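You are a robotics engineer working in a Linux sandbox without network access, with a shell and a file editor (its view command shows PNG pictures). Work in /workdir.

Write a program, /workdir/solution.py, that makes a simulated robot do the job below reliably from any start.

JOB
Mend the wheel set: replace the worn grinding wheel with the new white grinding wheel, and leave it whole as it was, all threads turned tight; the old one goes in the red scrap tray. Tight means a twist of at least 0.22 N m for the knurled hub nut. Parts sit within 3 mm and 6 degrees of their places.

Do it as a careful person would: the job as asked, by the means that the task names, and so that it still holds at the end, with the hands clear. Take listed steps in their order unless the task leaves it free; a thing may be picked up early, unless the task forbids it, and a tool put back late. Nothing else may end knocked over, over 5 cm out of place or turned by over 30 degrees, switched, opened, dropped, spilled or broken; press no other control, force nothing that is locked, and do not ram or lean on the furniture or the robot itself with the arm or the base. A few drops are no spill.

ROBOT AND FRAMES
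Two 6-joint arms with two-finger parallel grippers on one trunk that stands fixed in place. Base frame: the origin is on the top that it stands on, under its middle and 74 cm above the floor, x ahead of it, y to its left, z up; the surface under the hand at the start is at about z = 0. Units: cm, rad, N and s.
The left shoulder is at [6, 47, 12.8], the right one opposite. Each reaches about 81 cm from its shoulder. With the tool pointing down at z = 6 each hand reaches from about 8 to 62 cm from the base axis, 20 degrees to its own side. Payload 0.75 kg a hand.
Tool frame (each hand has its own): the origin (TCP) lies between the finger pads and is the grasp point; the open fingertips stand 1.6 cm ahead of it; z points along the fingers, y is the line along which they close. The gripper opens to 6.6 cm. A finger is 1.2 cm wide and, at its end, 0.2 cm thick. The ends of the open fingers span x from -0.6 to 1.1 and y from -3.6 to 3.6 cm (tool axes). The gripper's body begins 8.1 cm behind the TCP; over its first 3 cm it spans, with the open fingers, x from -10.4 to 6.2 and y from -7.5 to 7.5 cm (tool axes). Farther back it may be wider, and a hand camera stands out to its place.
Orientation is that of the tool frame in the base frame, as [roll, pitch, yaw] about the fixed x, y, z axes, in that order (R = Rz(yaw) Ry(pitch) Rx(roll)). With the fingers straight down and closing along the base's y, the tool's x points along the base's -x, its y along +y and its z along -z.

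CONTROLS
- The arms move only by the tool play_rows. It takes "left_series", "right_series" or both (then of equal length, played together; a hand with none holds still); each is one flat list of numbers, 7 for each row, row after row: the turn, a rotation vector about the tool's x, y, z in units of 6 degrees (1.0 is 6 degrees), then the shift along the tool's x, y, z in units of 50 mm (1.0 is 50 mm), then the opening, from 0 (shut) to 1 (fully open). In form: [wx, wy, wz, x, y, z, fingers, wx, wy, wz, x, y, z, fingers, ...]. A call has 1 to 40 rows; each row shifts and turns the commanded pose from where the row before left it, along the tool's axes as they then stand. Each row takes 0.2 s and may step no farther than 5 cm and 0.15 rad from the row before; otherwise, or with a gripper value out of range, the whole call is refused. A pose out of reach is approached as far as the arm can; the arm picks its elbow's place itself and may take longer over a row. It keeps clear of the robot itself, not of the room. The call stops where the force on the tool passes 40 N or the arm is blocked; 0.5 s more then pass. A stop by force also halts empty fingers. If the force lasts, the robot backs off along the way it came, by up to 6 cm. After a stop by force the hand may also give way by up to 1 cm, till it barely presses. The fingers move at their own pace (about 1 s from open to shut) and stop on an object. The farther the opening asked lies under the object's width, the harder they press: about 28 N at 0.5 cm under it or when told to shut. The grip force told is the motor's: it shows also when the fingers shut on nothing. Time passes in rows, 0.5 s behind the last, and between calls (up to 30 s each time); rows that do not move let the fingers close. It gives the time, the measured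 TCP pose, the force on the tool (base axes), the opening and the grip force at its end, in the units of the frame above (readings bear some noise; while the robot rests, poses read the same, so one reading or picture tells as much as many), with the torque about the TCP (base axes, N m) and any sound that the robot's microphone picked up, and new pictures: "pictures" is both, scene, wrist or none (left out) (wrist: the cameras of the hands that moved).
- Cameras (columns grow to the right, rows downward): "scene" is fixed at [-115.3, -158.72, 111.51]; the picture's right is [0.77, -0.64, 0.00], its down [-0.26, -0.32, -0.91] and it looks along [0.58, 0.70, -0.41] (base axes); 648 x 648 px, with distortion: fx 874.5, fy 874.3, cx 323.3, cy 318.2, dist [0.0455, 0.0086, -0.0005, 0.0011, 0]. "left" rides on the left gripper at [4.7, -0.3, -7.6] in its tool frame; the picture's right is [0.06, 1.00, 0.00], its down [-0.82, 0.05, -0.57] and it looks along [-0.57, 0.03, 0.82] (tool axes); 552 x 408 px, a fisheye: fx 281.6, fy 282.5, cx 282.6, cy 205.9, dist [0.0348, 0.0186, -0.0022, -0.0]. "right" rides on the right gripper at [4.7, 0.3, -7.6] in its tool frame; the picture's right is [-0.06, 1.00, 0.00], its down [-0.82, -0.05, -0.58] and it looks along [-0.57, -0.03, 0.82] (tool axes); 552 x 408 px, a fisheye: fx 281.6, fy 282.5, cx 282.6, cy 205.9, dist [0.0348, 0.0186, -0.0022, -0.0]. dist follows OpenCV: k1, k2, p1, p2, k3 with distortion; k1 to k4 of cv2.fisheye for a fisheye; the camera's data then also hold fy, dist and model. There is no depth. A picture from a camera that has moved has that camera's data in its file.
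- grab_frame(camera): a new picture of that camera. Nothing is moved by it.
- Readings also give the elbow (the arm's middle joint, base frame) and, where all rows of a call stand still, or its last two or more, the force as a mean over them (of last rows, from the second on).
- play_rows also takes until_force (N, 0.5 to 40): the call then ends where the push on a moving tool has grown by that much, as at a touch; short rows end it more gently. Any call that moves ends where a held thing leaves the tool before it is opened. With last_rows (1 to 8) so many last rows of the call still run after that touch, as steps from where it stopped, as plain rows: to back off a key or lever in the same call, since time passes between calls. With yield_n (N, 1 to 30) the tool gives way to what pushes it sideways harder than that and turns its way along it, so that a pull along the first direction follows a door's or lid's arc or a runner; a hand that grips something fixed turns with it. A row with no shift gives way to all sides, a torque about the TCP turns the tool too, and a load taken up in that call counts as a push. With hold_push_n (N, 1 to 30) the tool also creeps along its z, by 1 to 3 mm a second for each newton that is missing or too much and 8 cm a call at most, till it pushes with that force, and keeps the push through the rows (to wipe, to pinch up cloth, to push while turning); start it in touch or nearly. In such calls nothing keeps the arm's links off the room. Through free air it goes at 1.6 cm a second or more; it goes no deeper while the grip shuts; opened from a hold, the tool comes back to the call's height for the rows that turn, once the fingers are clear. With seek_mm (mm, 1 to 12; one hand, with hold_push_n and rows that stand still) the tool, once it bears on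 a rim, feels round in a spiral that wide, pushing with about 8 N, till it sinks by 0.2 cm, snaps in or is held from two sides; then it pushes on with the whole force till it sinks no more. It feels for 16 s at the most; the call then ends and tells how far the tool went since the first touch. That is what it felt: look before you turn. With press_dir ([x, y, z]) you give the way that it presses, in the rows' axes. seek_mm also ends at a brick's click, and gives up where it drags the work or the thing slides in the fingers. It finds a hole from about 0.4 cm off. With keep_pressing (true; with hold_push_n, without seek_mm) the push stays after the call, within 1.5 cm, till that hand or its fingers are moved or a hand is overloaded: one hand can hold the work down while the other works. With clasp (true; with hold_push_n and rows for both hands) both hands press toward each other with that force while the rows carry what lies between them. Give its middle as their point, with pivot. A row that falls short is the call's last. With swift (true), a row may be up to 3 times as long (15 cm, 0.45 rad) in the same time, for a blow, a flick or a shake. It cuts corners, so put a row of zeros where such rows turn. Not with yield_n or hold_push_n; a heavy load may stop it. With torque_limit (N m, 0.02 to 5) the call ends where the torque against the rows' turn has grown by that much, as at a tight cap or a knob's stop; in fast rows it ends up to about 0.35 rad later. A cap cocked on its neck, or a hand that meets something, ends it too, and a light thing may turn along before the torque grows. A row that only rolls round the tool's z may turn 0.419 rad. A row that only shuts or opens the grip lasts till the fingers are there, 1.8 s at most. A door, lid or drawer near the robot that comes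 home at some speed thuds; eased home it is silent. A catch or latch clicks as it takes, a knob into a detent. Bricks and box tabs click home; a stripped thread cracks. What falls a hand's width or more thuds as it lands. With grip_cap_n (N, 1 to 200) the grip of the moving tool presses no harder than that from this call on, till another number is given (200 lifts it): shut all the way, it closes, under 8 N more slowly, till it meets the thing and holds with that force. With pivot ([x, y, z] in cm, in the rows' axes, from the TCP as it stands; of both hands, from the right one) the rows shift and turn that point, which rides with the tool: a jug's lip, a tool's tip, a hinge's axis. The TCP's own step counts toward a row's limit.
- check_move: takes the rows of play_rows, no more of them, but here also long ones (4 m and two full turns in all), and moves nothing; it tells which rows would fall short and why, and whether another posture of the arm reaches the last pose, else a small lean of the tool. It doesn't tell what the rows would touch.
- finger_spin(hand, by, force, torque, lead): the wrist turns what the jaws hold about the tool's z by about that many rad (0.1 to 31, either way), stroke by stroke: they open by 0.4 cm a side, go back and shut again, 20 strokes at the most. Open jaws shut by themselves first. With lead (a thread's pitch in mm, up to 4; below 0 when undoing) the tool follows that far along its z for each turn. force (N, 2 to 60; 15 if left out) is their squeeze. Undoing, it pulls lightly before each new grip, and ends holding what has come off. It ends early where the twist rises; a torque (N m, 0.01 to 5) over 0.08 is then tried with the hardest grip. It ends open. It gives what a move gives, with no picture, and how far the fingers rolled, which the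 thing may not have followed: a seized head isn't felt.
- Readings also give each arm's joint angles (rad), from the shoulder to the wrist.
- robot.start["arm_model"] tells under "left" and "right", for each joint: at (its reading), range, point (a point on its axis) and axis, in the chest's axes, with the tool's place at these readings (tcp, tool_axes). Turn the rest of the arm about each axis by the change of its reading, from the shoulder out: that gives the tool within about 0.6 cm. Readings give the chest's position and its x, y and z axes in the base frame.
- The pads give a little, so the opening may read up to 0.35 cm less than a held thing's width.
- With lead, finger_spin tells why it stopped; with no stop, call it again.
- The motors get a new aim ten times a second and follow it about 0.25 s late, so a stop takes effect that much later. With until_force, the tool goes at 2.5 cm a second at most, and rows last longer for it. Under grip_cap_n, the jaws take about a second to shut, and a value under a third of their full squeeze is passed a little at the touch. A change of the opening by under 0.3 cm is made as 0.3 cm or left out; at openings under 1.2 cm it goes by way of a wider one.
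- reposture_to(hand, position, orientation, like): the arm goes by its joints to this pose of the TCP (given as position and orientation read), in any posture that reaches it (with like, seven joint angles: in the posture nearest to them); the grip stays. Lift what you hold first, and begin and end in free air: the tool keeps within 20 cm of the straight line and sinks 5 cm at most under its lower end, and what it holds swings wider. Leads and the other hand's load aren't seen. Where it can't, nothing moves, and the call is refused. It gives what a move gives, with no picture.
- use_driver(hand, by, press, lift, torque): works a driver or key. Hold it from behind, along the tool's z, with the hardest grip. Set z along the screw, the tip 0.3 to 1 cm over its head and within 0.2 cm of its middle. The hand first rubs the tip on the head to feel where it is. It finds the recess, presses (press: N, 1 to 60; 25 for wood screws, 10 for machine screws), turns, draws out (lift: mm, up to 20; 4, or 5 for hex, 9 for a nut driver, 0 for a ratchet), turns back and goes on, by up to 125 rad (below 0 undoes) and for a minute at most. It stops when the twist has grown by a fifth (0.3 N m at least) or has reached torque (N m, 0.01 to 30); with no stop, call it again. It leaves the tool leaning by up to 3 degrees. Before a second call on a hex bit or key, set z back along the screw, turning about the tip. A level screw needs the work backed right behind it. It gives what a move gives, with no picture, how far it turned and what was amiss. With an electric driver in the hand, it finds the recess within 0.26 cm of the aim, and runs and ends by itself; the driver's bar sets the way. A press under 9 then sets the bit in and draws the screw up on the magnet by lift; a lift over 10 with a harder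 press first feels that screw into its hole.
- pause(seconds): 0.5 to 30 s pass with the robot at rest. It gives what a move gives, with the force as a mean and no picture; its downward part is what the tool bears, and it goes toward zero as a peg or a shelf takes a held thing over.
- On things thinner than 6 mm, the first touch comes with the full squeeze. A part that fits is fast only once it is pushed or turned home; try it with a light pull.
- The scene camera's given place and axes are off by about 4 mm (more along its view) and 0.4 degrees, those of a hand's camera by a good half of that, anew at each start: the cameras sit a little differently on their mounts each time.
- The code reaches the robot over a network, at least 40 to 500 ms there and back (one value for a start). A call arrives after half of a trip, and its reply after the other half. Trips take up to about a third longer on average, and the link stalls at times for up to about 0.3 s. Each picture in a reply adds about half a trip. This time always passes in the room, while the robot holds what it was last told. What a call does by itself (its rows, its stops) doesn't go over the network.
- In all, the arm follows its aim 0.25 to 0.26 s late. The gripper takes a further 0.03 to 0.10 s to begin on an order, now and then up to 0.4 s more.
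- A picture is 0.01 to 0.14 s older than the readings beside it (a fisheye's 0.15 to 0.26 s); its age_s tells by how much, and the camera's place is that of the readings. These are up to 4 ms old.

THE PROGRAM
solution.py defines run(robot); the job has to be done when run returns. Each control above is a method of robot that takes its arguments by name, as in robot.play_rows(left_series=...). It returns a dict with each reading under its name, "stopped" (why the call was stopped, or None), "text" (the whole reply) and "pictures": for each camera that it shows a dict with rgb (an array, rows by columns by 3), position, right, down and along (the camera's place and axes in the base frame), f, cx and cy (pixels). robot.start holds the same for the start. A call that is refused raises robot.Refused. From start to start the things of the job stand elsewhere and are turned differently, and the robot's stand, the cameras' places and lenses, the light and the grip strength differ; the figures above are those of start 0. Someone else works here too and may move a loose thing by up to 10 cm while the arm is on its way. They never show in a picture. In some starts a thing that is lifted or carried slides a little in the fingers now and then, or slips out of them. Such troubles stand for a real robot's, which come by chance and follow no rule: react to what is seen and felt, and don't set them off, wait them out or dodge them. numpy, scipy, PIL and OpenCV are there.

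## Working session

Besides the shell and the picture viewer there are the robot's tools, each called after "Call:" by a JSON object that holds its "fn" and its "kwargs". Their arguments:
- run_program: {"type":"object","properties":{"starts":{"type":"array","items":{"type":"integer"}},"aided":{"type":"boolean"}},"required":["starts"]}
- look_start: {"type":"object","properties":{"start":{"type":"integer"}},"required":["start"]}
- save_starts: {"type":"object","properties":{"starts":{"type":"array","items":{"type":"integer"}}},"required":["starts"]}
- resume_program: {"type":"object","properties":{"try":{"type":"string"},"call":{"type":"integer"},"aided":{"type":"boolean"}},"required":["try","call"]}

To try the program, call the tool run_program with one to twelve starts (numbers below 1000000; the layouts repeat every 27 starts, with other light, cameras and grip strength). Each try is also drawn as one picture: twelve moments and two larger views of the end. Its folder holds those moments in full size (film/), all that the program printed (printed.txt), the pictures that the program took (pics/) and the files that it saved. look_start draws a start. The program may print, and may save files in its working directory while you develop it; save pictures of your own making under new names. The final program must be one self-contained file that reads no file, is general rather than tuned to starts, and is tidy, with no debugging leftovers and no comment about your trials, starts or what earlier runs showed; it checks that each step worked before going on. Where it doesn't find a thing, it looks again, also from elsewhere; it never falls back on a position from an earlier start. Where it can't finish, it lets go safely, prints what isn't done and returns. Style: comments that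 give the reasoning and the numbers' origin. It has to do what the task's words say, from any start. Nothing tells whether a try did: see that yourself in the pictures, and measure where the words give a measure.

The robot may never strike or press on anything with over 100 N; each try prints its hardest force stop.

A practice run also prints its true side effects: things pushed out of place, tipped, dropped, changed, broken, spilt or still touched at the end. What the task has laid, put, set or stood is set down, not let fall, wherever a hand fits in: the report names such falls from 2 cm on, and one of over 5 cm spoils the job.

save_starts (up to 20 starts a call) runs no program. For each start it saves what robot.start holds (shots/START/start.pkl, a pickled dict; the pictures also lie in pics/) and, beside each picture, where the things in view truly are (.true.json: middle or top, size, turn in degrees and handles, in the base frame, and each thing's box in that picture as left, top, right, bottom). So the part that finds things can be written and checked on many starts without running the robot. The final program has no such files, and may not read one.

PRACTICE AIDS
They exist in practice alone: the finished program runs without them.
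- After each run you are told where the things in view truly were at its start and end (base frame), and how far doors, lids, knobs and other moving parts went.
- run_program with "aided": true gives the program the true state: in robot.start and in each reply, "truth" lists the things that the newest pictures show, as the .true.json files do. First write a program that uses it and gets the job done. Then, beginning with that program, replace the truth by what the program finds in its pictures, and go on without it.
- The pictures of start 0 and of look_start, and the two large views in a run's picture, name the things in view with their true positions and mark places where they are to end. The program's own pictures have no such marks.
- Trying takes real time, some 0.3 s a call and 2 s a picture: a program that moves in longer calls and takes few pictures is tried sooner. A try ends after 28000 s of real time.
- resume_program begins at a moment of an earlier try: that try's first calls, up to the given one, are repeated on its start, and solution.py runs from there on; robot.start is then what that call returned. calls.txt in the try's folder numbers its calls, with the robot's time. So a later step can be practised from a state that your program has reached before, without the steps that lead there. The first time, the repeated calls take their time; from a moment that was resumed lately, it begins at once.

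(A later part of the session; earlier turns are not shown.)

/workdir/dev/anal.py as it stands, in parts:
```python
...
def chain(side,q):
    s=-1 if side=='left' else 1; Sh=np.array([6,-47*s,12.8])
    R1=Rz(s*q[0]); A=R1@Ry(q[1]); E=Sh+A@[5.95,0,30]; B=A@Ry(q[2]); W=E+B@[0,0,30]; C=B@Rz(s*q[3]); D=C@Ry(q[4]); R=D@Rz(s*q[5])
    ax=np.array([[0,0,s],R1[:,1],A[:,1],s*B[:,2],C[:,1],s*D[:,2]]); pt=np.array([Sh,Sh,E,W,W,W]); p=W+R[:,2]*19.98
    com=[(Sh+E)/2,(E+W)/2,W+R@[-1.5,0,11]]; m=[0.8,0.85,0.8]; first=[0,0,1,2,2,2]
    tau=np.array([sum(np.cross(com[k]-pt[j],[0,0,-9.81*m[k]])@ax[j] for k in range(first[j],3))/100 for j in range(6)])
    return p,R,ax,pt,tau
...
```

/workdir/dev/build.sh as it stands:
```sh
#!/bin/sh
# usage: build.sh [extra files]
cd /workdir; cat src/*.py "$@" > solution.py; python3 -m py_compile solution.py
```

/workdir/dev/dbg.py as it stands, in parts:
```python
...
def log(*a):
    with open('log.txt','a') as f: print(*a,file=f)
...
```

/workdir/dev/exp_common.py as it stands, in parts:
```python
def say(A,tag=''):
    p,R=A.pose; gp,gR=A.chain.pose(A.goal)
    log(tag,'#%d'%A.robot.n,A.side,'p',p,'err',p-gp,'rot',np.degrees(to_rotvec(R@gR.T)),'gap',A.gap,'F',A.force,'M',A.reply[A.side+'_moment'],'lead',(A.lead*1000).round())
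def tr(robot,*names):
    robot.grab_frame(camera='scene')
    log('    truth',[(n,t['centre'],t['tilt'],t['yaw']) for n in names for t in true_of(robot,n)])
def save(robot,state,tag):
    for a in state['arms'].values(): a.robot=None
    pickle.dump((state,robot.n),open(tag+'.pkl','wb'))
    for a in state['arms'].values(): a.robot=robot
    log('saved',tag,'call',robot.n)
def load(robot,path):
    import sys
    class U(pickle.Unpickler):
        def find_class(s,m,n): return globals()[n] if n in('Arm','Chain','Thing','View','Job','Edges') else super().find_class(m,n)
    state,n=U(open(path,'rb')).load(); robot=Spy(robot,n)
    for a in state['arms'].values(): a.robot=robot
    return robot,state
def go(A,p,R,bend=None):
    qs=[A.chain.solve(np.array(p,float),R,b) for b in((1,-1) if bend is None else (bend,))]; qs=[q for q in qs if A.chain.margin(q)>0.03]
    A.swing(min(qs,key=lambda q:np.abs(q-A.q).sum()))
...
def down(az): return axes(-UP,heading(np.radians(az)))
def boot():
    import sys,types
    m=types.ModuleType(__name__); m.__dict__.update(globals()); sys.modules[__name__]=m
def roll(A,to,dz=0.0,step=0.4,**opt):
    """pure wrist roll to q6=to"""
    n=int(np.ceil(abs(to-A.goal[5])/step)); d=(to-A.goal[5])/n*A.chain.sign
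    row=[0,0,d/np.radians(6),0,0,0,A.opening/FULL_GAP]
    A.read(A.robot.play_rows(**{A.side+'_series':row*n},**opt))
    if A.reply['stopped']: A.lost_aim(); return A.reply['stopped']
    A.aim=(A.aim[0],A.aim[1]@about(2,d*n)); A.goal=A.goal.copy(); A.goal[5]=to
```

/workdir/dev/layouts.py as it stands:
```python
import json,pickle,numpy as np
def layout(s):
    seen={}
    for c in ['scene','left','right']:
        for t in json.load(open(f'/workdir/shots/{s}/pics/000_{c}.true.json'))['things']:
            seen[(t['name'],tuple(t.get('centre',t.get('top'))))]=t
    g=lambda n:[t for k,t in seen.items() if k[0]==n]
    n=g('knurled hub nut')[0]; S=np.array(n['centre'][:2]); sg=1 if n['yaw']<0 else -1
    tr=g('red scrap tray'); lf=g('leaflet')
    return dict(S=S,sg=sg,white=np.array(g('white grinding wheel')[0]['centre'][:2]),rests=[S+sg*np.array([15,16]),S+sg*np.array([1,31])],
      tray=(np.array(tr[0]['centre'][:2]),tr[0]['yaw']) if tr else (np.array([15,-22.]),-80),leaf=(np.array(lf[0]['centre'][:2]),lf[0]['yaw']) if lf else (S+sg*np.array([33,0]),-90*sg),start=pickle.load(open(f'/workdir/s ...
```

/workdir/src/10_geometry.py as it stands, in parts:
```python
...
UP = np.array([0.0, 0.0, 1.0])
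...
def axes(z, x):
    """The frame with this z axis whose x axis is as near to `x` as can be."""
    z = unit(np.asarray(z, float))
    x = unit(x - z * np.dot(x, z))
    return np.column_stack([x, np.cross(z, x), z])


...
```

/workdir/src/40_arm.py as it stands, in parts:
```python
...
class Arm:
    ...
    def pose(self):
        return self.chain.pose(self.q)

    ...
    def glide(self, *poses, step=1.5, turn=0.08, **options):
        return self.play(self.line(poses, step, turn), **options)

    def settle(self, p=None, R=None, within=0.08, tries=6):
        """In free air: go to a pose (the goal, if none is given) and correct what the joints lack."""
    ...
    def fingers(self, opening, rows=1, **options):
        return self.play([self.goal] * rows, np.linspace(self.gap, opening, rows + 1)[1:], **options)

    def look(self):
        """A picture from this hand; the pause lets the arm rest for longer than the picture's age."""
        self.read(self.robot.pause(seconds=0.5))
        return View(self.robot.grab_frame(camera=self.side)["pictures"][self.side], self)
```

Call:
{"fn": "resume_program", "kwargs": {"try": "009_start2", "call": 53, "aided": true}}

```text
start 2: the program ran to its end; ended at 199 s after 78 calls; force stops 0; side effects: wh nut is still touched; picture: runs/010_start2/film.png
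truly, at the start (base frame, cm): white grinding wheel middle [4.1, 20.4, 4.1], turned -30.0 degrees; green wheel spacer middle [18.0, 7.5, 9.5], turned -90.0 degrees; pink grinding wheel middle [18.0, 7.5, 11.4], turned -90.0 degrees; steel flange middle [18.0, 7.5, 12.8], turned -90.0 degrees; brass thrust collar middle [18.0, 7.5, 14.4], turned -90.0 degrees; knurled hub nut middle [18.0, 7.5, 16.2], turned -90.0 degrees; worn grinding wheel middle [18.0, 7.5, 7.6], turned -90.0 degrees; scrap top [16.5, -24.3, 0.4], turned -109.0 degrees; wheel rest middle [33.0, 23.5, 2.3], turned -90.0 degrees; red scrap tray middle [16.5, -24.3, 1.5], turned -109.0 degrees; leaflet middle [56.8, -1.5, 13.3], turned -91.0 degrees; wheel rest middle [19.0, 38.5, 2.3], turned -90.0 degrees; wheel rest middle [4.1, 20.4, 2.3], turned -55.0 degrees
truly, at the end (base frame, cm): white grinding wheel middle [4.1, 20.4, 4.1], turned -30.0 degrees; green wheel spacer middle [18.0, 7.5, 9.5], turned -90.0 degrees; pink grinding wheel middle [18.0, 7.5, 11.4], turned -90.0 degrees; steel flange middle [18.0, 7.5, 12.8], turned -90.0 degrees; brass thrust collar middle [18.0, 7.5, 14.4], turned -90.0 degrees; knurled hub nut middle [18.0, 7.6, 17.2], turned 114.0 degrees; worn grinding wheel middle [18.0, 7.5, 7.6], turned -90.0 degrees; scrap top [16.5, -24.3, 0.4], turned -109.0 degrees; wheel rest middle [4.1, 20.4, 2.3], turned -55.0 degrees; wheel rest middle [33.0, 23.5, 2.3], turned -90.0 degrees; wheel rest middle [19.0, 38.5, 2.3], turned -90.0 degrees; red scrap tray middle [16.5, -24.3, 1.5], turned -109.0 degrees; leaflet middle [56.8, -1.5, 13.3], turned -91.0 degrees; safety goggles middle [58.0, -36.5, 3.7], turned -110.0 degrees
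```

```bash
cd /workdir; cat runs/010_start2/log.txt; cat runs/010_start2/printed.txt | tail
```

```text
q [ 1.28  0.21  1.51 -0.03  1.45  0.47] -1.0 [[-3.05 -1.82  0.03 -3.05 -1.83 -3.05]
 [ 3.05  1.22  3.11  3.05  2.2   3.05]]
loosen #54 left p [18.    7.55 16.48] err [ 0.    0.05 -0.12] rot [ 0.19  0.01 -2.23] gap 4.95 F [ 2.5 -1.2  7.6] M [0.29, 0.08, -0.38] lead [  2. -18.  -6.   1.   0.  -2.]
  q6 lag 0.03878815469741598
loosen #55 left p [17.99  7.55 16.48] err [-0.01  0.05 -0.12] rot [ 0.25 -0.12 -2.28] gap 4.95 F [0.3 5.4 0.2] M [-0.2, -0.13, -0.44] lead [  2. -18.  -6.   1.   0.  -2.]
  q6 lag 0.037911653420424574
loosen #56 left p [17.98  7.56 16.48] err [-0.02  0.06 -0.12] rot [ 0.34 -0.06 -2.06] gap 4.95 F [0.9 1.4 4.7] M [-0.01, 0.0, -0.49] lead [  2. -18.  -6.   1.   0.  -2.]
  q6 lag 0.03401477324486091
loosen #57 left p [17.98  7.54 16.49] err [-0.02  0.04 -0.11] rot [ 0.27 -0.09 -2.22] gap 4.95 F [1.2 1.6 4.6] M [-0.02, 0.02, -0.43] lead [  2. -18.  -6.   1.   0.  -2.]
  q6 lag 0.03688922358893787
loosen #58 left p [17.98  7.55 16.48] err [-0.02  0.05 -0.12] rot [ 0.29 -0.04 -1.99] gap 4.95 F [ 1.3 -0.5  6.2] M [0.15, 0.04, -0.36] lead [  2. -18.  -6.   1.   0.  -2.]
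  q6 lag 0.03317315132494458
loosen #59 left p [17.98  7.55 16.48] err [-0.02  0.05 -0.12] rot [ 0.26 -0.05 -2.04] gap 4.95 F [ 0.4 -1.2  5.3] M [0.13, -0.01, -0.32] lead [  2. -18.  -6.   1.   0.  -2.]
  q6 lag 0.03415399004454134
    truth [('nut', [18.0, 7.5, 16.2], 0, -76.0)]
open #69 left p [17.92  7.58 16.57] err [-0.08  0.08 -0.03] rot [ 0.3   0.03 -0.18] gap 6.14 F [-0.2 -0.7  3.6] M [-0.22, -0.14, 0.0] lead [  1. -16.  -6.   3.   3.  -1.]
shut #70 left p [17.94  7.64 16.47] err [-0.06  0.14 -0.13] rot [ 0.42  0.24 -0.17] gap 4.95 F [-1.1  2.1  3.5] M [-0.03, -0.35, 0.01] lead [  1. -16.  -6.   3.   3.  -1.]
rolled #71 left p [18.02  7.68 16.56] err [ 0.02  0.18 -0.04] rot [ 0.48  0.36 -1.08] gap 4.95 F [0.  3.5 8.4] M [-0.27, 0.08, -0.08] lead [  1. -16.  -6.   3.   3.  -1.]
    truth [('nut', [18.0, 7.5, 16.3], 0, -110.0), ('collar', [18.0, 7.5, 14.4], 0, -90.0), ('pink wheel', [18.0, 7.5, 11.4], 0, -90.0)]
pull #73 left p [18.02  7.67 16.57] err [ 0.02  0.17 -0.63] rot [ 0.74  0.39 -0.39] gap 4.95 F [ -2.   10.1 -18.6] M [-0.23, -0.09, -0.08] lead [  1. -16.  -6.   3.   3.  -1.]
    truth [('nut', [18.0, 7.5, 16.3], 0, -109.0)]
open #81 left p [18.05  7.47 16.73] err [ 0.05 -0.03  0.03] rot [-0.35 -0.2   0.13] gap 6.14 F [ 0.9 -4.4  4.6] M [0.23, 0.0, -0.02] lead [  1. -17.  -9.   3.   7.  -0.]
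shut #82 left p [18.04  7.52 16.7 ] err [0.04 0.02 0.  ] rot [-0.15 -0.03  0.12] gap 4.88 F [-2.   5.4 -1. ] M [-0.24, -0.37, -0.01] lead [  1. -17.  -9.   3.   7.  -0.]
rolled #83 left p [18.03  7.5  16.85] err [ 0.03 -0.    0.15] rot [-0.19  0.15 -0.39] gap 4.88 F [-0.5  4.1  0.2] M [-0.29, 0.13, -0.04] lead [  1. -17.  -9.   3.   7.  -0.]
    truth [('nut', [18.0, 7.5, 16.4], 0, -144.0), ('collar', [18.0, 7.5, 14.4], 0, -90.0), ('pink wheel', [18.0, 7.5, 11.4], 0, -90.0)]
pull #85 left p [18.03  7.52 16.91] err [ 0.03  0.02 -0.39] rot [ 0.34  0.24 -0.01] gap 4.88 F [ -1.6   4.5 -15.5] M [-0.18, -0.18, 0.0] lead [  1. -17.  -9.   3.   7.  -0.]
    truth [('nut', [18.0, 7.5, 16.4], 0, -144.0)]
open #96 left p [18.05  7.58 16.81] err [0.05 0.08 0.01] rot [-0.02 -0.03  0.11] gap 6.17 F [-0.3  3.1 -4.1] M [0.09, 0.0, -0.05] lead [  1. -20.  -7.   0.   0.   1.]
shut #97 left p [18.03  7.52 16.89] err [0.03 0.02 0.09] rot [-0.1  -0.09  0.12] gap 4.95 F [-1.   5.5 -6.6] M [-0.34, -0.03, -0.02] lead [  1. -20.  -7.   0.   0.   1.]
rolled #98 left p [18.01  7.51 17.04] err [0.01 0.01 0.24] rot [-0.19  0.11 -0.71] gap 4.95 F [0.  1.5 0.3] M [-0.06, 0.23, -0.07] lead [  1. -20.  -7.   0.   0.   1.]
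    truth [('nut', [18.0, 7.5, 16.6], 0, -178.0), ('collar', [18.0, 7.5, 14.4], 0, -90.0), ('pink wheel', [18.0, 7.5, 11.4], 0, -90.0)]
pull #100 left p [18.03  7.56 17.17] err [ 0.03  0.06 -0.23] rot [ 0.09  0.07 -0.1 ] gap 4.98 F [ -1.6   7.1 -21.3] M [-0.27, -0.06, -0.02] lead [  1. -20.  -7.   0.   0.   1.]
    truth [('nut', [18.0, 7.5, 16.6], 0, -178.0)]
open #109 left p [18.    7.48 16.93] err [-0.   -0.02 -0.07] rot [ 0.14 -0.06 -0.02] gap 6.14 F [ 1.6 -5.8 -1.1] M [-0.02, 0.01, -0.02] lead [ -0. -22.  -5.   1.   0.   0.]
shut #110 left p [18.07  7.51 16.97] err [ 0.07  0.01 -0.03] rot [ 0.13 -0.08 -0.01] gap 4.88 F [  3.7 -11.5   0. ] M [0.35, -0.14, 0.03] lead [ -0. -22.  -5.   1.   0.   0.]
rolled #111 left p [18.02  7.51 17.07] err [0.02 0.01 0.07] rot [-0.08 -0.   -0.42] gap 4.88 F [  3.1 -10.    0.7] M [0.23, 0.19, -0.04] lead [ -0. -22.  -5.   1.   0.   0.]
    truth [('nut', [18.0, 7.5, 16.7], 0, 149.0), ('collar', [18.0, 7.5, 14.4], 0, -90.0), ('pink wheel', [18.0, 7.5, 11.4], 0, -90.0)]
pull #113 left p [18.02  7.62 17.3 ] err [ 0.02  0.12 -0.3 ] rot [ 0.23 -0.03  0.07] gap 4.88 F [ -1.1   4.  -21.9] M [-0.14, -0.08, -0.05] lead [ -0. -22.  -5.   1.   0.   0.]
    truth [('nut', [18.0, 7.5, 16.7], 0, 148.0)]
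open #124 left p [17.96  7.53 17.16] err [-0.04  0.03  0.06] rot [-0.05  0.03  0.1 ] gap 6.17 F [ 2.6 -6.  -1.4] M [0.09, 0.07, 0.0] lead [ -0. -24.  -6.   1.  -3.   2.]
shut #125 left p [18.09  7.45 17.25] err [ 0.09 -0.05  0.15] rot [-0.46 -0.26  0.21] gap 4.95 F [ 1.  -4.9 -3. ] M [0.05, 0.0, 0.03] lead [ -0. -24.  -6.   1.  -3.   2.]
rolled #126 left p [18.01  7.46 17.33] err [ 0.01 -0.04  0.23] rot [-0.57 -0.13 -0.52] gap 4.95 F [  3.6 -10.6   3.1] M [0.24, 0.13, 0.02] lead [ -0. -24.  -6.   1.  -3.   2.]
    truth [('nut', [18.0, 7.5, 16.8], 0, 114.0), ('collar', [18.0, 7.5, 14.4], 0, -90.0), ('pink wheel', [18.0, 7.5, 11.4], 0, -90.0)]
pull #128 left p [17.98  7.53 17.63] err [-0.02  0.03 -0.07] rot [-0.31 -0.01 -0.04] gap 4.95 F [-1.   2.1 -7.1] M [-0.18, -0.04, -0.01] lead [ -0. -24.  -6.   1.  -3.   2.]
    truth [('nut', [18.0, 7.6, 17.1], 0, 114.0)]
saved off call 131
```

```bash
cd /workdir; cat >> dev/exp_common.py <<'E'
def ring_to(A,name,src,zgrip,dst,az,ztop=21.5,az2=None):
    """src, dst: foot positions"""
    robot=A.robot; az2=az if az2 is None else az2
    if src is not None:
        A.fingers(6.6); A.glide((np.r_[src[:2],ztop],down(az)),step=3,turn=.13); A.settle(); A.settle(src+UP*zgrip,down(az)); say(A,'at '+name); A.look()
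        A.fingers(0); say(A,'shut'); tr(robot,name)
    p,R=A.chain.pose(A.goal)
    r=A.glide((np.r_[p[:2],ztop],R),step=0.5); say(A,'lifted '+str(r)); tr(robot,name); A.look()
    A.glide((np.r_[dst[:2],ztop],down(az2)),step=3,turn=.13); A.settle(dst+UP*(zgrip+1),down(az2)); say(A,'over'); tr(robot,name)
    r=A.glide((dst+UP*(zgrip-0.1),down(az2)),step=0.3); say(A,'down '+str(r)); tr(robot,name)
    A.fingers(6.6); say(A,'open'); tr(robot,name); A.glide((dst+UP*8,down(az2))); A.look(); A.glide((np.r_[dst[:2],ztop],down(az2)),step=3)
E
cat > dev/exp3.py <<'E'
def run(robot):
    boot(); robot,state=load(robot,'/workdir/runs/010_start2/off.pkl'); A=state['arms']['left']; B=state['arms']['right']; S=state['S']
    p,R=A.chain.pose(A.goal); az=np.degrees(np.arctan2(R[1,0],R[0,0])); log('az',az)
    A.glide((p+UP*4,R),step=0.4); say(A,'up'); tr(robot,'nut'); roll(A,0.); p,R=A.chain.pose(A.goal); az=np.degrees(np.arctan2(R[1,0],R[0,0])); log('az',az)
    ring_to(A,'nut',None,1.4,np.array([32,8.,0]),az)
    ring_to(A,'collar',S+UP*13.6,1.9,np.array([32,-1.,0]),az)
    ring_to(A,'flange',S+UP*12.0,1.9,np.array([40,4.,0]),az)
    go(A,S+[0,0,24],down(az),1); A.look()
    go(A,[30,47,32],down(180),1)
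    for d in (25,18):
        go(B,S+[0,-d*.6,13+d*.35],axes([0,1,-.1],[0,0,1.]),1) if 0 else None
    go(B,S+[3,-12,18],axes([-.2,1,-.1],[0,0,1.])); B.look()
    go(B,S+[2,-7,16],axes([-.2,1,-.0],[0,0,1.])); B.look()
    go(B,[30,-47,32],down(180),1)
    save(robot,state,'rings')
E
dev/build.sh dev/dbg.py dev/exp_common.py dev/exp3.py
```

```text
(no output)
```

Call:
{"fn": "resume_program", "kwargs": {"try": "010_start2", "call": 131, "aided": true}}

```text
start 2: the program crashed; ended at 248 s after 35 calls; force stops 11, the hardest at 57 N; side effects: none; picture: runs/011_start2/film.png
truly, at the start (base frame, cm): white grinding wheel middle [4.1, 20.4, 4.1], turned -30.0 degrees; green wheel spacer middle [18.0, 7.5, 9.5], turned -90.0 degrees; pink grinding wheel middle [18.0, 7.5, 11.4], turned -90.0 degrees; steel flange middle [18.0, 7.5, 12.8], turned -90.0 degrees; brass thrust collar middle [18.0, 7.5, 14.4], turned -90.0 degrees; knurled hub nut middle [18.0, 7.5, 16.2], turned -90.0 degrees; worn grinding wheel middle [18.0, 7.5, 7.6], turned -90.0 degrees; scrap top [16.5, -24.3, 0.4], turned -109.0 degrees; wheel rest middle [33.0, 23.5, 2.3], turned -90.0 degrees; red scrap tray middle [16.5, -24.3, 1.5], turned -109.0 degrees; leaflet middle [56.8, -1.5, 13.3], turned -91.0 degrees; wheel rest middle [19.0, 38.5, 2.3], turned -90.0 degrees; wheel rest middle [4.1, 20.4, 2.3], turned -55.0 degrees
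truly, at the end (base frame, cm): white grinding wheel middle [4.1, 20.4, 4.1], turned -30.0 degrees; green wheel spacer middle [18.0, 7.5, 9.5], turned -90.0 degrees; pink grinding wheel middle [18.0, 7.5, 11.4], turned -75.0 degrees; steel flange middle [18.0, 7.5, 12.8], turned -75.0 degrees; brass thrust collar middle [18.0, 7.5, 14.4], turned -76.0 degrees; knurled hub nut middle [31.1, 7.3, 1.0], turned -57.0 degrees; worn grinding wheel middle [18.0, 7.5, 7.6], turned -90.0 degrees; scrap top [16.5, -24.3, 0.4], turned -109.0 degrees; wheel rest middle [33.0, 23.5, 2.3], turned -90.0 degrees; leaflet middle [56.8, -1.5, 13.3], turned -91.0 degrees; wheel rest middle [4.1, 20.4, 2.3], turned -55.0 degrees; wheel rest middle [19.0, 38.5, 2.3], turned -90.0 degrees; red scrap tray middle [16.5, -24.3, 1.5], turned -109.0 degrees; safety goggles middle [58.0, -36.5, 3.7], turned -110.0 degrees
Traceback (most recent call last):
  File "solution.py", line 724, in run
    ring_to(A,'collar',S+UP*13.6,1.9,np.array([32,-1.,0]),az)
    ~~~~~~~^^^^^^^^^^^^^^^^^^^^^^^^^^^^^^^^^^^^^^^^^^^^^^^^^^
  File "solution.py", line 716, in ring_to
    A.glide((np.r_[dst[:2],ztop],down(az2)),step=3,turn=.13); A.settle(dst+UP*(zgrip+1),down(az2)); say(A,'over'); tr(robot,name)
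    ~~~~~~~^^^^^^^^^^^^^^^^^^^^^^^^^^^^^^^^^^^^^^^^^^^^^^^^^
  File "solution.py", line 610, in glide
    return self.play(self.line(poses, step, turn), **options)
                     ~~~~~~~~~^^^^^^^^^^^^^^^^^^^
  File "solution.py", line 606, in line
    raise Trouble(f"the {self.side} arm cannot reach a pose")
<run_path>.Trouble: the left arm cannot reach a pose
```

```bash
cd /workdir; cut -c1-420 runs/011_start2/log.txt
```

```text
az -88.40731969278866
up #132 left p [18.04  7.55 21.41] err [ 0.04  0.05 -0.29] rot [ 0.09  0.07 -0.03] gap 4.95 F [ 0.2  1.  -8.3] M [-0.18, -0.04, -0.03] lead [ -0. -24.  -6.   1.  -3.   2.]
    truth [('nut', [18.0, 7.6, 20.9], 0, 114.0)]
az 108.29416957248549
lifted None #135 left p [18.1   7.48 21.76] err [ 0.1  -0.02  0.26] rot [-0.34 -0.14  0.34] gap 4.95 F [  3.2 -10.    1.8] M [0.08, 0.06, 0.01] lead [ -0. -24.  -6.   1.  -3.   2.]
    truth [('nut', [18.1, 7.3, 21.2], 0, -49.0)]
   #141 play_rows stopped in row 2 (left hand): the force on the tool passed its limit at 48 N (the readings are from after the stop); the commanded pose is now the measured one ['stops so far: 1, the hardest at 48 N']
   #142 play_rows stopped in row 3 (left hand): the force on the tool passed its limit at 47 N (the readings are from after the stop); the commanded pose is now the measured one ['stops so far: 2, the hardest at 48 N']
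   #143 play_rows stopped in row 3 (left hand): the force on the tool passed its limit at 47 N (the readings are from after the stop); the commanded pose is now the measured one ['stops so far: 3, the hardest at 48 N']
   #144 play_rows stopped in row 3 (left hand): the force on the tool passed its limit at 47 N (the readings are from after the stop); the commanded pose is now the measured one ['stops so far: 4, the hardest at 48 N']
   #145 play_rows stopped in row 4 (left hand): the force on the tool passed its limit at 54 N (the readings are from after the stop); the commanded pose is now the measured one ['stops so far: 5, the hardest at 54 N']
   #146 play_rows stopped in row 3 (left hand): the force on the tool passed its limit at 57 N (the readings are from after the stop); the commanded pose is now the measured one ['stops so far: 6, the hardest at 57 N']
over #146 left p [32.17  7.66  4.44] err [0. 0. 0.] rot [0. 0. 0.] gap 4.95 F [ 3.6 -4.3  5.8] M [0.07, 0.76, -0.12] lead [  6. 168.  18. -42. -23.  98.]
    truth [('nut', [32.2, 7.5, 3.9], 2, -50.0)]
   #148 play_rows stopped in row 4 (left hand): the force on the tool passed its limit at 52 N (the readings are from after the stop); the commanded pose is now the measured one ['stops so far: 7, the hardest at 57 N']
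down stopped in row 4 (left hand): the force on the tool passed its limit at 52 N (the readings are from after the stop); the commanded pose is now the measured one #148 left p [32.17  7.63  4.43] err [0. 0. 0.] rot [0. 0. 0.] gap 4.95 F [ 4.7 -4.7  5.5] M [0.06, 0.82, -0.08] lead [  6. 168.  18. -42. -23.  98.]
    truth [('nut', [32.2, 7.5, 3.9], 3, -50.0)]
   #150 play_rows stopped in row 2 (left hand): the force on the tool passed its limit at 56 N (the readings are from after the stop); the commanded pose is now the measured one ['stops so far: 8, the hardest at 57 N']
open #150 left p [32.18  7.64  4.45] err [0. 0. 0.] rot [0. 0. 0.] gap 6.53 F [ 3.4 -3.8  6. ] M [0.04, 0.73, -0.09] lead [  6. 168.  18. -42. -23.  98.]
    truth [('nut', [31.1, 7.3, 1.0], 0, -57.0)]
   #152 play_rows stopped in row 4 (left hand): the force on the tool passed its limit at 45 N (the readings are from after the stop); the commanded pose is now the measured one ['stops so far: 9, the hardest at 57 N']
   #153 pause  ['stops so far: 9, the hardest at 57 N']
   #155 play_rows  ['stops so far: 9, the hardest at 57 N']
   #156 play_rows  ['stops so far: 9, the hardest at 57 N']
   #157 play_rows stopped in row 5 (left hand): the force on the tool passed its limit at 40 N (the readings are from after the stop); the commanded pose is now the measured one ['stops so far: 10, the hardest at 57 N']
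   #158 play_rows stopped in row 4 (left hand): the force on the tool passed its limit at 54 N (the readings are from after the stop); the commanded pose is now the measured one ['stops so far: 11, the hardest at 57 N']
at collar #158 left p [29.54  9.44 12.08] err [0. 0. 0.] rot [0. 0. 0.] gap 6.57 F [ 0.1  2.9 -0.2] M [-0.27, 0.1, 0.05] lead [  6. 168.  18. -42. -23.  98.]
   #159 pause  ['stops so far: 11, the hardest at 57 N']
   #161 play_rows  ['stops so far: 11, the hardest at 57 N']
shut #161 left p [29.82 10.06  6.27] err [ 0.28  0.62 -5.81] rot [6.8  0.65 3.88] gap 0.0 F [ 1.5  0.9 14.9] M [-0.78, 1.18, 0.18] lead [  6. 168.  18. -42. -23.  98.]
    truth [('collar', [18.0, 7.5, 14.5], 2, -75.0)]
   #163 play_rows  ['stops so far: 11, the hardest at 57 N']
lifted None #163 left p [30.35  8.7  13.43] err [ 0.81 -0.75 -8.07] rot [9.18 1.13 4.27] gap 0.0 F [-8.1 13.5 -3.3] M [-0.19, -0.04, -0.03] lead [  6. 168.  18. -42. -23.  98.]
    truth [('collar', [18.0, 7.5, 14.4], 0, -76.0)]
   #165 pause  ['stops so far: 11, the hardest at 57 N']
```

View /workdir/runs/011_start2/film.png

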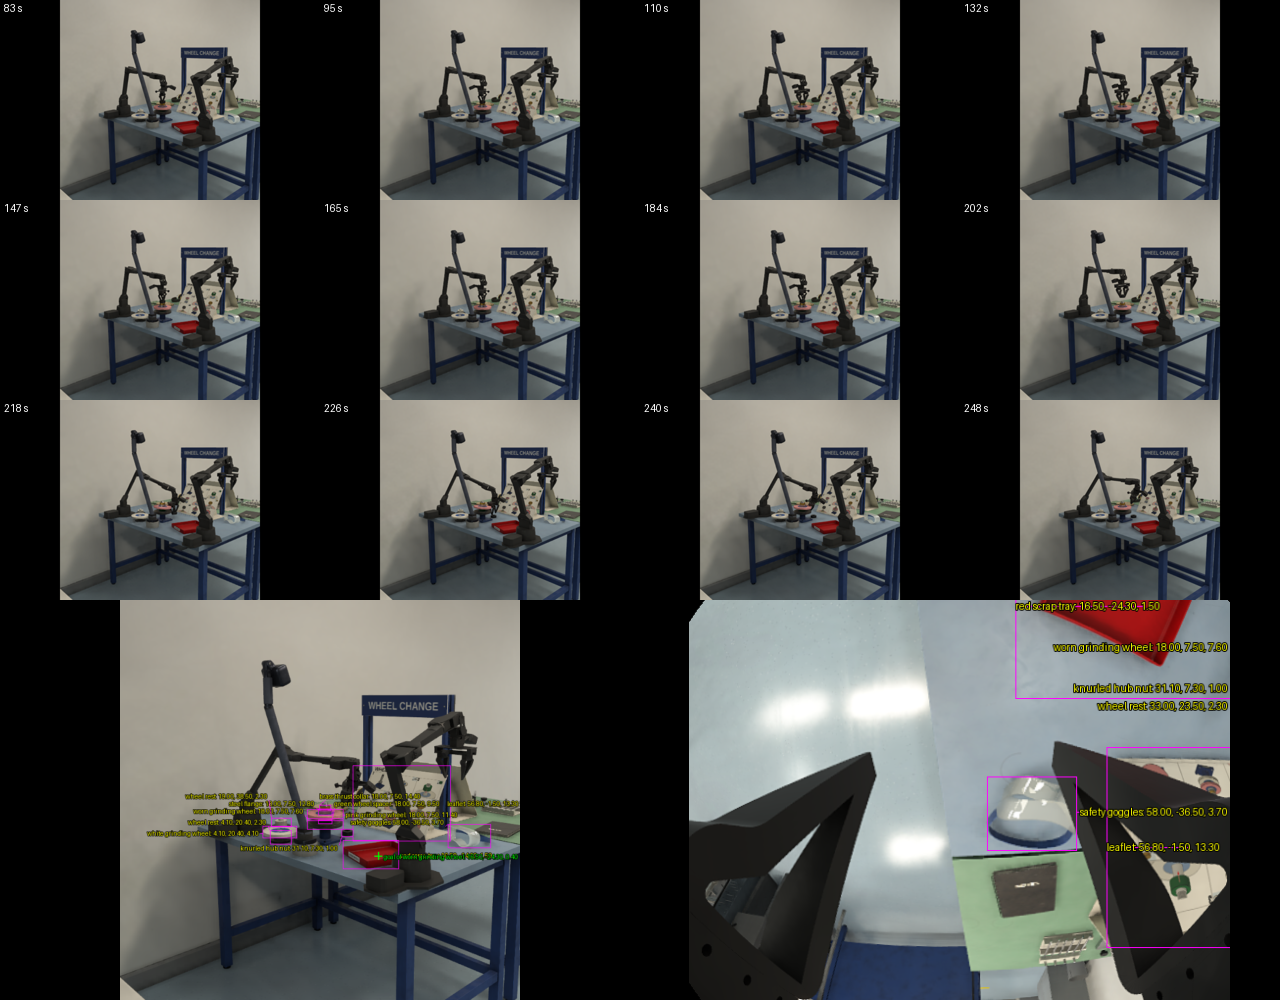

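```bash
cd /workdir; cat dev/feas.py dev/coll0.py; python3 - <<'E'
import sys; sys.path.insert(0,'dev')
from layouts import *
import json
for s in range(27):
    L=layout(s); print(s,L['S'],L['sg'],'white',(L['white']-L['S'])*L['sg'],'tray',(L['tray'][0]-L['S'])*L['sg'],L['tray'][1],'leaf',(L['leaf'][0]-L['S'])*L['sg'],L['leaf'][1])
print([t for t in json.load(open('shots/2/pics/000_scene.true.json'))['things'] if t['name'] in('leaflet','scrap','red scrap tray')])
E
```

```text
import sys; sys.path.insert(0,'dev'); exec(open('src/10_geometry.py').read()); from layouts import layout
def cyl(P,c,r,z0,z1): return box_distance(np.stack([np.hypot(P[...,0]-c[0],P[...,1]-c[1])-r,np.abs(P[...,2]-(z0+z1)/2)-(z1-z0)/2],-1))
def box(P,c,yaw,size): return box_distance(np.abs((P-np.r_[c,size[2]/2])@about(2,np.radians(yaw)))-np.array(size)/2)
def clear(ch,q,gap,obs):
    H=hand_spheres(gap); P,r=arm_spheres(ch,np.nan_to_num(q),H); n=len(H)
    D=[P[...,2]+0.8,61-np.abs(P[...,1]),cyl(P,(0,0),5,0,12),rod_distance(P,(0,0,8),(-15,0,56),2.5)]+[o(P) for o in obs]
    d=(np.min(D,0)-r).min(1); sh=ch.shoulder
    d=np.minimum(d,(np.min([cyl(P[:,:n],sh,6.5,0,9),cyl(P[:,:n],sh,10.5,0,1.5),box(P[:,:n],sh[:2]-[14,0],0,(13,11,6))],0)-r[:n]).min(1))
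    d=np.minimum(d,(np.linalg.norm(P[:,:n,None]-P[:,None,n:n+9],axis=-1)-r[:n,None]-r[n:n+9]).min((1,2))+1)
    return np.where((ch.margin(q)>0.06)&(np.abs(q[:,4])>0.25),d,-9)
def rim(c,z,az,tilt,roll,back=0):
    u=heading(az); zz=-u*np.cos(tilt)-UP*np.sin(tilt); R=axes(zz,roll*np.cross(UP,u))
    return np.r_[c,z]+u*(6.4+back),R
def scan(ch,c,poses,obs):
    out=[]
    for az in range(0,360,15):
        best=-9
        for roll in(1,-1):
            for bend in(1,-1):
                d=9; qs=[]
                for z,tilt,back,gap in poses:
                    p,R=rim(c,z,np.radians(az),np.radians(tilt),roll,back); q=ch.solve(p[None],R[None],bend); qs.append(q[0]); d=min(d,clear(ch,q,gap,obs)[0])
                    if d<0: break
                if d>0 and np.abs(np.diff(qs,axis=0)).max()>2.5: d=-1
                best=max(best,d)
        out.append('.' if best<0.3 else str(min(9,int(best))))
    return ''.join(out)
print(' '*3,'pink off'.ljust(24),'rest1'.ljust(24),'rest2'.ljust(24),'white pick'.ljust(24),'white on z9'.ljust(24),'worn off'.ljust(24))
for s in range(27):
    L=layout(s); W,T=[Chain(x,L['start']) for x in(('left','right') if L['sg']>0 else ('right','left'))]
    rest=lambda c:lambda P:np.minimum(cyl(P,c,4.5,0,.6),cyl(P,c,2.8,0,4))
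    wh=lambda c:lambda P:cyl(P,c,7.5,3.4,4.7)
    lc,ly=L['leaf']
    def leaf(P):
        X=(P-np.r_[lc,0])@about(2,np.radians(ly)); return np.maximum(np.maximum(np.abs(X[...,0])-21,X[...,2]-26.5),(-9.65-X[...,1]+X[...,2]*0.6)*0.85)
    base=[leaf,lambda P:box(P,L['tray'][0],L['tray'][1],(20,22,3)),lambda P:box(P,L['S'],0,(12,12,1.1))]+[rest(c) for c in L['rests']]+[rest(L['white'])]
    worn=lambda P:cyl(P,L['S'],7.5,6.9,8.2); sp=lambda P:cyl(P,L['S'],2.9,0,17)
    pick=[(6.5,15,0,6.6),(6.5,15,3.5,6.6),(12,15,0,1.3)]
    print('%2d'%s,scan(W,L['S'],[(11.35,0,0,2.6),(11.35,0,4,2.6),(19.5,0,0,1.3)],base+[wh(L['white']),wh(L['rests'][0]),sp]),
      scan(W,L['rests'][0],pick,base+[wh(L['white']),worn,sp]),scan(W,L['rests'][1],pick,base+[wh(L['white']),worn,sp]),
      scan(W,L['white'],pick,base+[wh(L['rests'][0]),sp]),scan(W,L['S'],[(9,0,0,4),(9,0,4,4),(19.5,0,0,1.3)],base+[wh(L['rests'][0]),sp]),
      scan(T,L['S'],[(7.9,3,0,3),(7.9,3,3.5,3),(19.5,0,0,1.3)],base+[wh(L['white']),wh(L['rests'][0]),sp]),L['sg'])
def hand_pts(gap):
    h=gap/2; P=[]
    for s in(-1,1):
        P+=[(.25,s*(h+.2),1.2,.5),(.2,s*(h+.7),-.4,.9),(.9,s*(h+1.2),-2.5,1.1),(-.9,s*(h+1.2),-2.5,1.1),(2,s*(h+1.6),-5,1.3),(-2,s*(h+1.6),-5,1.3),(1.2,s*(h+1.6),-7,1.3),(-1.2,s*(h+1.6),-7,1.3)]
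        P+=[(x,s*y,z,0.3) for x in(-2,2) for y in(2.5,5,7.2) for z in(-8.4,-10.3)]
    P+=[(4.7,0,-8.5,1.8),(0,0,-12.5,3),(0,0,-16,3.3),(-5,0,-13,2),(-8.3,0,-13,2.9)]
    return np.array(P,float)
def body(side,q,gap=6.6):
    p,R,E,W=fk(side,q); H=hand_pts(gap); s=-1 if side=='left' else 1
    Sh=np.array([6,-47*s,12.8]); up=Rz(s*q[0])@Ry(q[1])[:,2]
    A=[np.r_[Sh+up*t,3.0] for t in(12,18,24,30)]+[np.r_[E+(W-E)*t,3.6 if t in(0,1) else 3.1] for t in(0,.2,.4,.6,.8,1)]
    return np.vstack([np.column_stack([H[:,:3]@R.T+p,H[:,3]]),A]),len(H)
def sd_cyl(P,x,y,r,z0,z1):
    a=np.hypot(P[:,0]-x,P[:,1]-y)-r; b=np.maximum(z0-P[:,2],P[:,2]-z1)
    return np.hypot(np.maximum(a,0),np.maximum(b,0))+np.minimum(np.maximum(a,b),0)
def sd_box(P,c,size,yaw):
    d=np.abs((P[:,:3]-c)@Rz(yaw))-np.array(size)/2
    return np.linalg.norm(np.maximum(d,0),axis=1)+np.minimum(d.max(1),0)
def sd_seg(P,a,b,r):
    a=np.array(a,float); v=np.array(b)-a; t=np.clip((P[:,:3]-a)@v/(v@v),0,1)
    return np.linalg.norm(P[:,:3]-a-t[:,None]*v,axis=1)-r
def clearance(side,q,things,other=None,gap=6.6):
    B,n=body(side,q,gap); D=[B[:,2],61-np.abs(B[:,1]),sd_cyl(B,0,0,5,0,12),sd_seg(B,(0,0,8),(-15,0,56),2.5),sd_seg(B,(-15,0,56),(-12,0,70),6)]
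    for t in things:
        if 'centre' not in t: continue
        c=np.array(t['centre']); z0,z1=t['foot_top_z']
        D.append(sd_box(B,c,t['size'],np.radians(t['yaw'])) if t['size'][0]!=t['size'][1] else sd_cyl(B,c[0],c[1],t['size'][0]/2,0,z1))
    d=(np.min(D,0)-B[:,3]).min(); H=B[:n]; s=-1 if side=='left' else 1
    d=min(d,(sd_cyl(H,6,-47*s,7,0,16)-H[:,3]).min())
    for A in [B[n:n+8]]+([other] if other is not None else []):
        d=min(d,(np.linalg.norm(H[:,None,:3]-A[None,:,:3],axis=2)-H[:,None,3]-A[None,:,3]).min())
    return d
0 [18.  -2.5] 1 white [-12.  21.] tray [  5.5 -20.2] -57.0 leaf [32.5 -4.7] -89.0
1 [12.   2.5] -1 white [-18.   19.3] tray [-11.3 -21.6] 102.0 leaf [33. -0.] 90
2 [18.   7.5] 1 white [-13.9  12.9] tray [ -1.5 -31.8] -109.0 leaf [38.8 -9. ] -91.0
3 [12.   2.5] -1 white [-13.9  14.2] tray [ -8.4 -19.6] 94.0 leaf [33. -0.] 90
4 [13.   2.5] 1 white [-6.6 18.1] tray [  9.2 -27.4] -78.0 leaf [35.9 -7.8] -83.0
5 [18.   7.5] 1 white [-16.3  12.3] tray [ -3.  -29.5] -80 leaf [33.8  1.4] -83.0
6 [18.   7.5] 1 white [-17.2  13.5] tray [  1.8 -27.2] -66.0 leaf [36.8  3.3] -91.0
7 [18.   7.5] 1 white [-18.1  15.3] tray [  0.2 -31.8] -94.0 leaf [38.6  4.6] -94.0
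8 [18.   7.5] 1 white [-14.2   8.9] tray [  0.3 -26. ] -112.0 leaf [33.5  3.2] -96.0
9 [18.   2.5] 1 white [-15.9  15.3] tray [  2.5 -21.7] -91.0 leaf [34.1 -7.9] -85.0
10 [13.   2.5] 1 white [-13.   18.6] tray [  2.5 -23.3] -53.0 leaf [32.3 -1.4] -94.0
11 [18.   7.5] 1 white [-1.9 18.2] tray [ -0.9 -30.3] -96.0 leaf [33.4 -7.9] -84.0
12 [18.   7.5] 1 white [-9.9 11.6] tray [  6.1 -28.3] -59.0 leaf [37.4 -5.7] -85.0
13 [13.   2.5] 1 white [-12.4  18.5] tray [ -1.4 -26.7] -80.0 leaf [37.3  3. ] -83.0
14 [18.   7.5] 1 white [-16.1  19.7] tray [  2.8 -34.8] -106.0 leaf [32.5  1. ] -87.0
15 [13.   2.5] 1 white [-12.4  15.1] tray [  2.  -24.5] -80 leaf [35.7 -1.9] -101.0
16 [18.   7.5] 1 white [-2.9 15.8] tray [  4.9 -35.8] -92.0 leaf [34.8 -4.4] -94.0
17 [12.   2.5] -1 white [-15.4  12.7] tray [-10.4 -19.9] 99.0 leaf [33. -0.] 90
18 [13.   2.5] 1 white [-6.3 14.6] tray [  9.  -26.4] -96.0 leaf [37.3 -7. ] -98.0
19 [12.   2.5] -1 white [-3.7 18.1] tray [  3.6 -20.6] 103.0 leaf [33. -0.] 90
20 [18.   7.5] 1 white [-17.    7.9] tray [ -3.  -29.5] -80 leaf [35.4  0.4] -80.0
21 [12.   2.5] -1 white [-8.5 11.4] tray [ -7.8 -23.7] 104.0 leaf [33. -0.] 90
22 [12.   2.5] -1 white [-15.1   9.6] tray [  0.8 -20.6] 83.0 leaf [33. -0.] 90
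23 [13.   2.5] 1 white [-2.3 15.8] tray [  1.2 -24.6] -116.0 leaf [35.4 -8.9] -83.0
24 [12.   2.5] -1 white [-18.9  10.6] tray [ -5.7 -20.3] 94.0 leaf [33. -0.] 90
25 [12.   2.5] -1 white [-14.8   5. ] tray [ -8.  -18.9] 87.0 leaf [33. -0.] 90
26 [13.   2.5] 1 white [-12.5  18.7] tray [  7.9 -20.9] -73.0 leaf [36.8 -2.8] -93.0
[{'name': 'scrap', 'top': [16.5, -24.3, 0.4], 'size': [19.4, 21.4], 'yaw': -109.0}, {'name': 'red scrap tray', 'centre': [16.5, -24.3, 1.5], 'size': [20.0, 22.0, 3.0], 'yaw': -109.0, 'tilt': 0, 'foot_top_z': [0.0, 3.0], 'box': [361, 389, 449, 435]}, {'name': 'leaflet', 'centre': [56.8, -1.5, 13.3], 'size': [42.0, 19.3, 26.5], 'yaw': -91.0, 'tilt': 0, 'foot_top_z': [0.0, 26.5], 'box': [377, 269, 535, 389]}]
```

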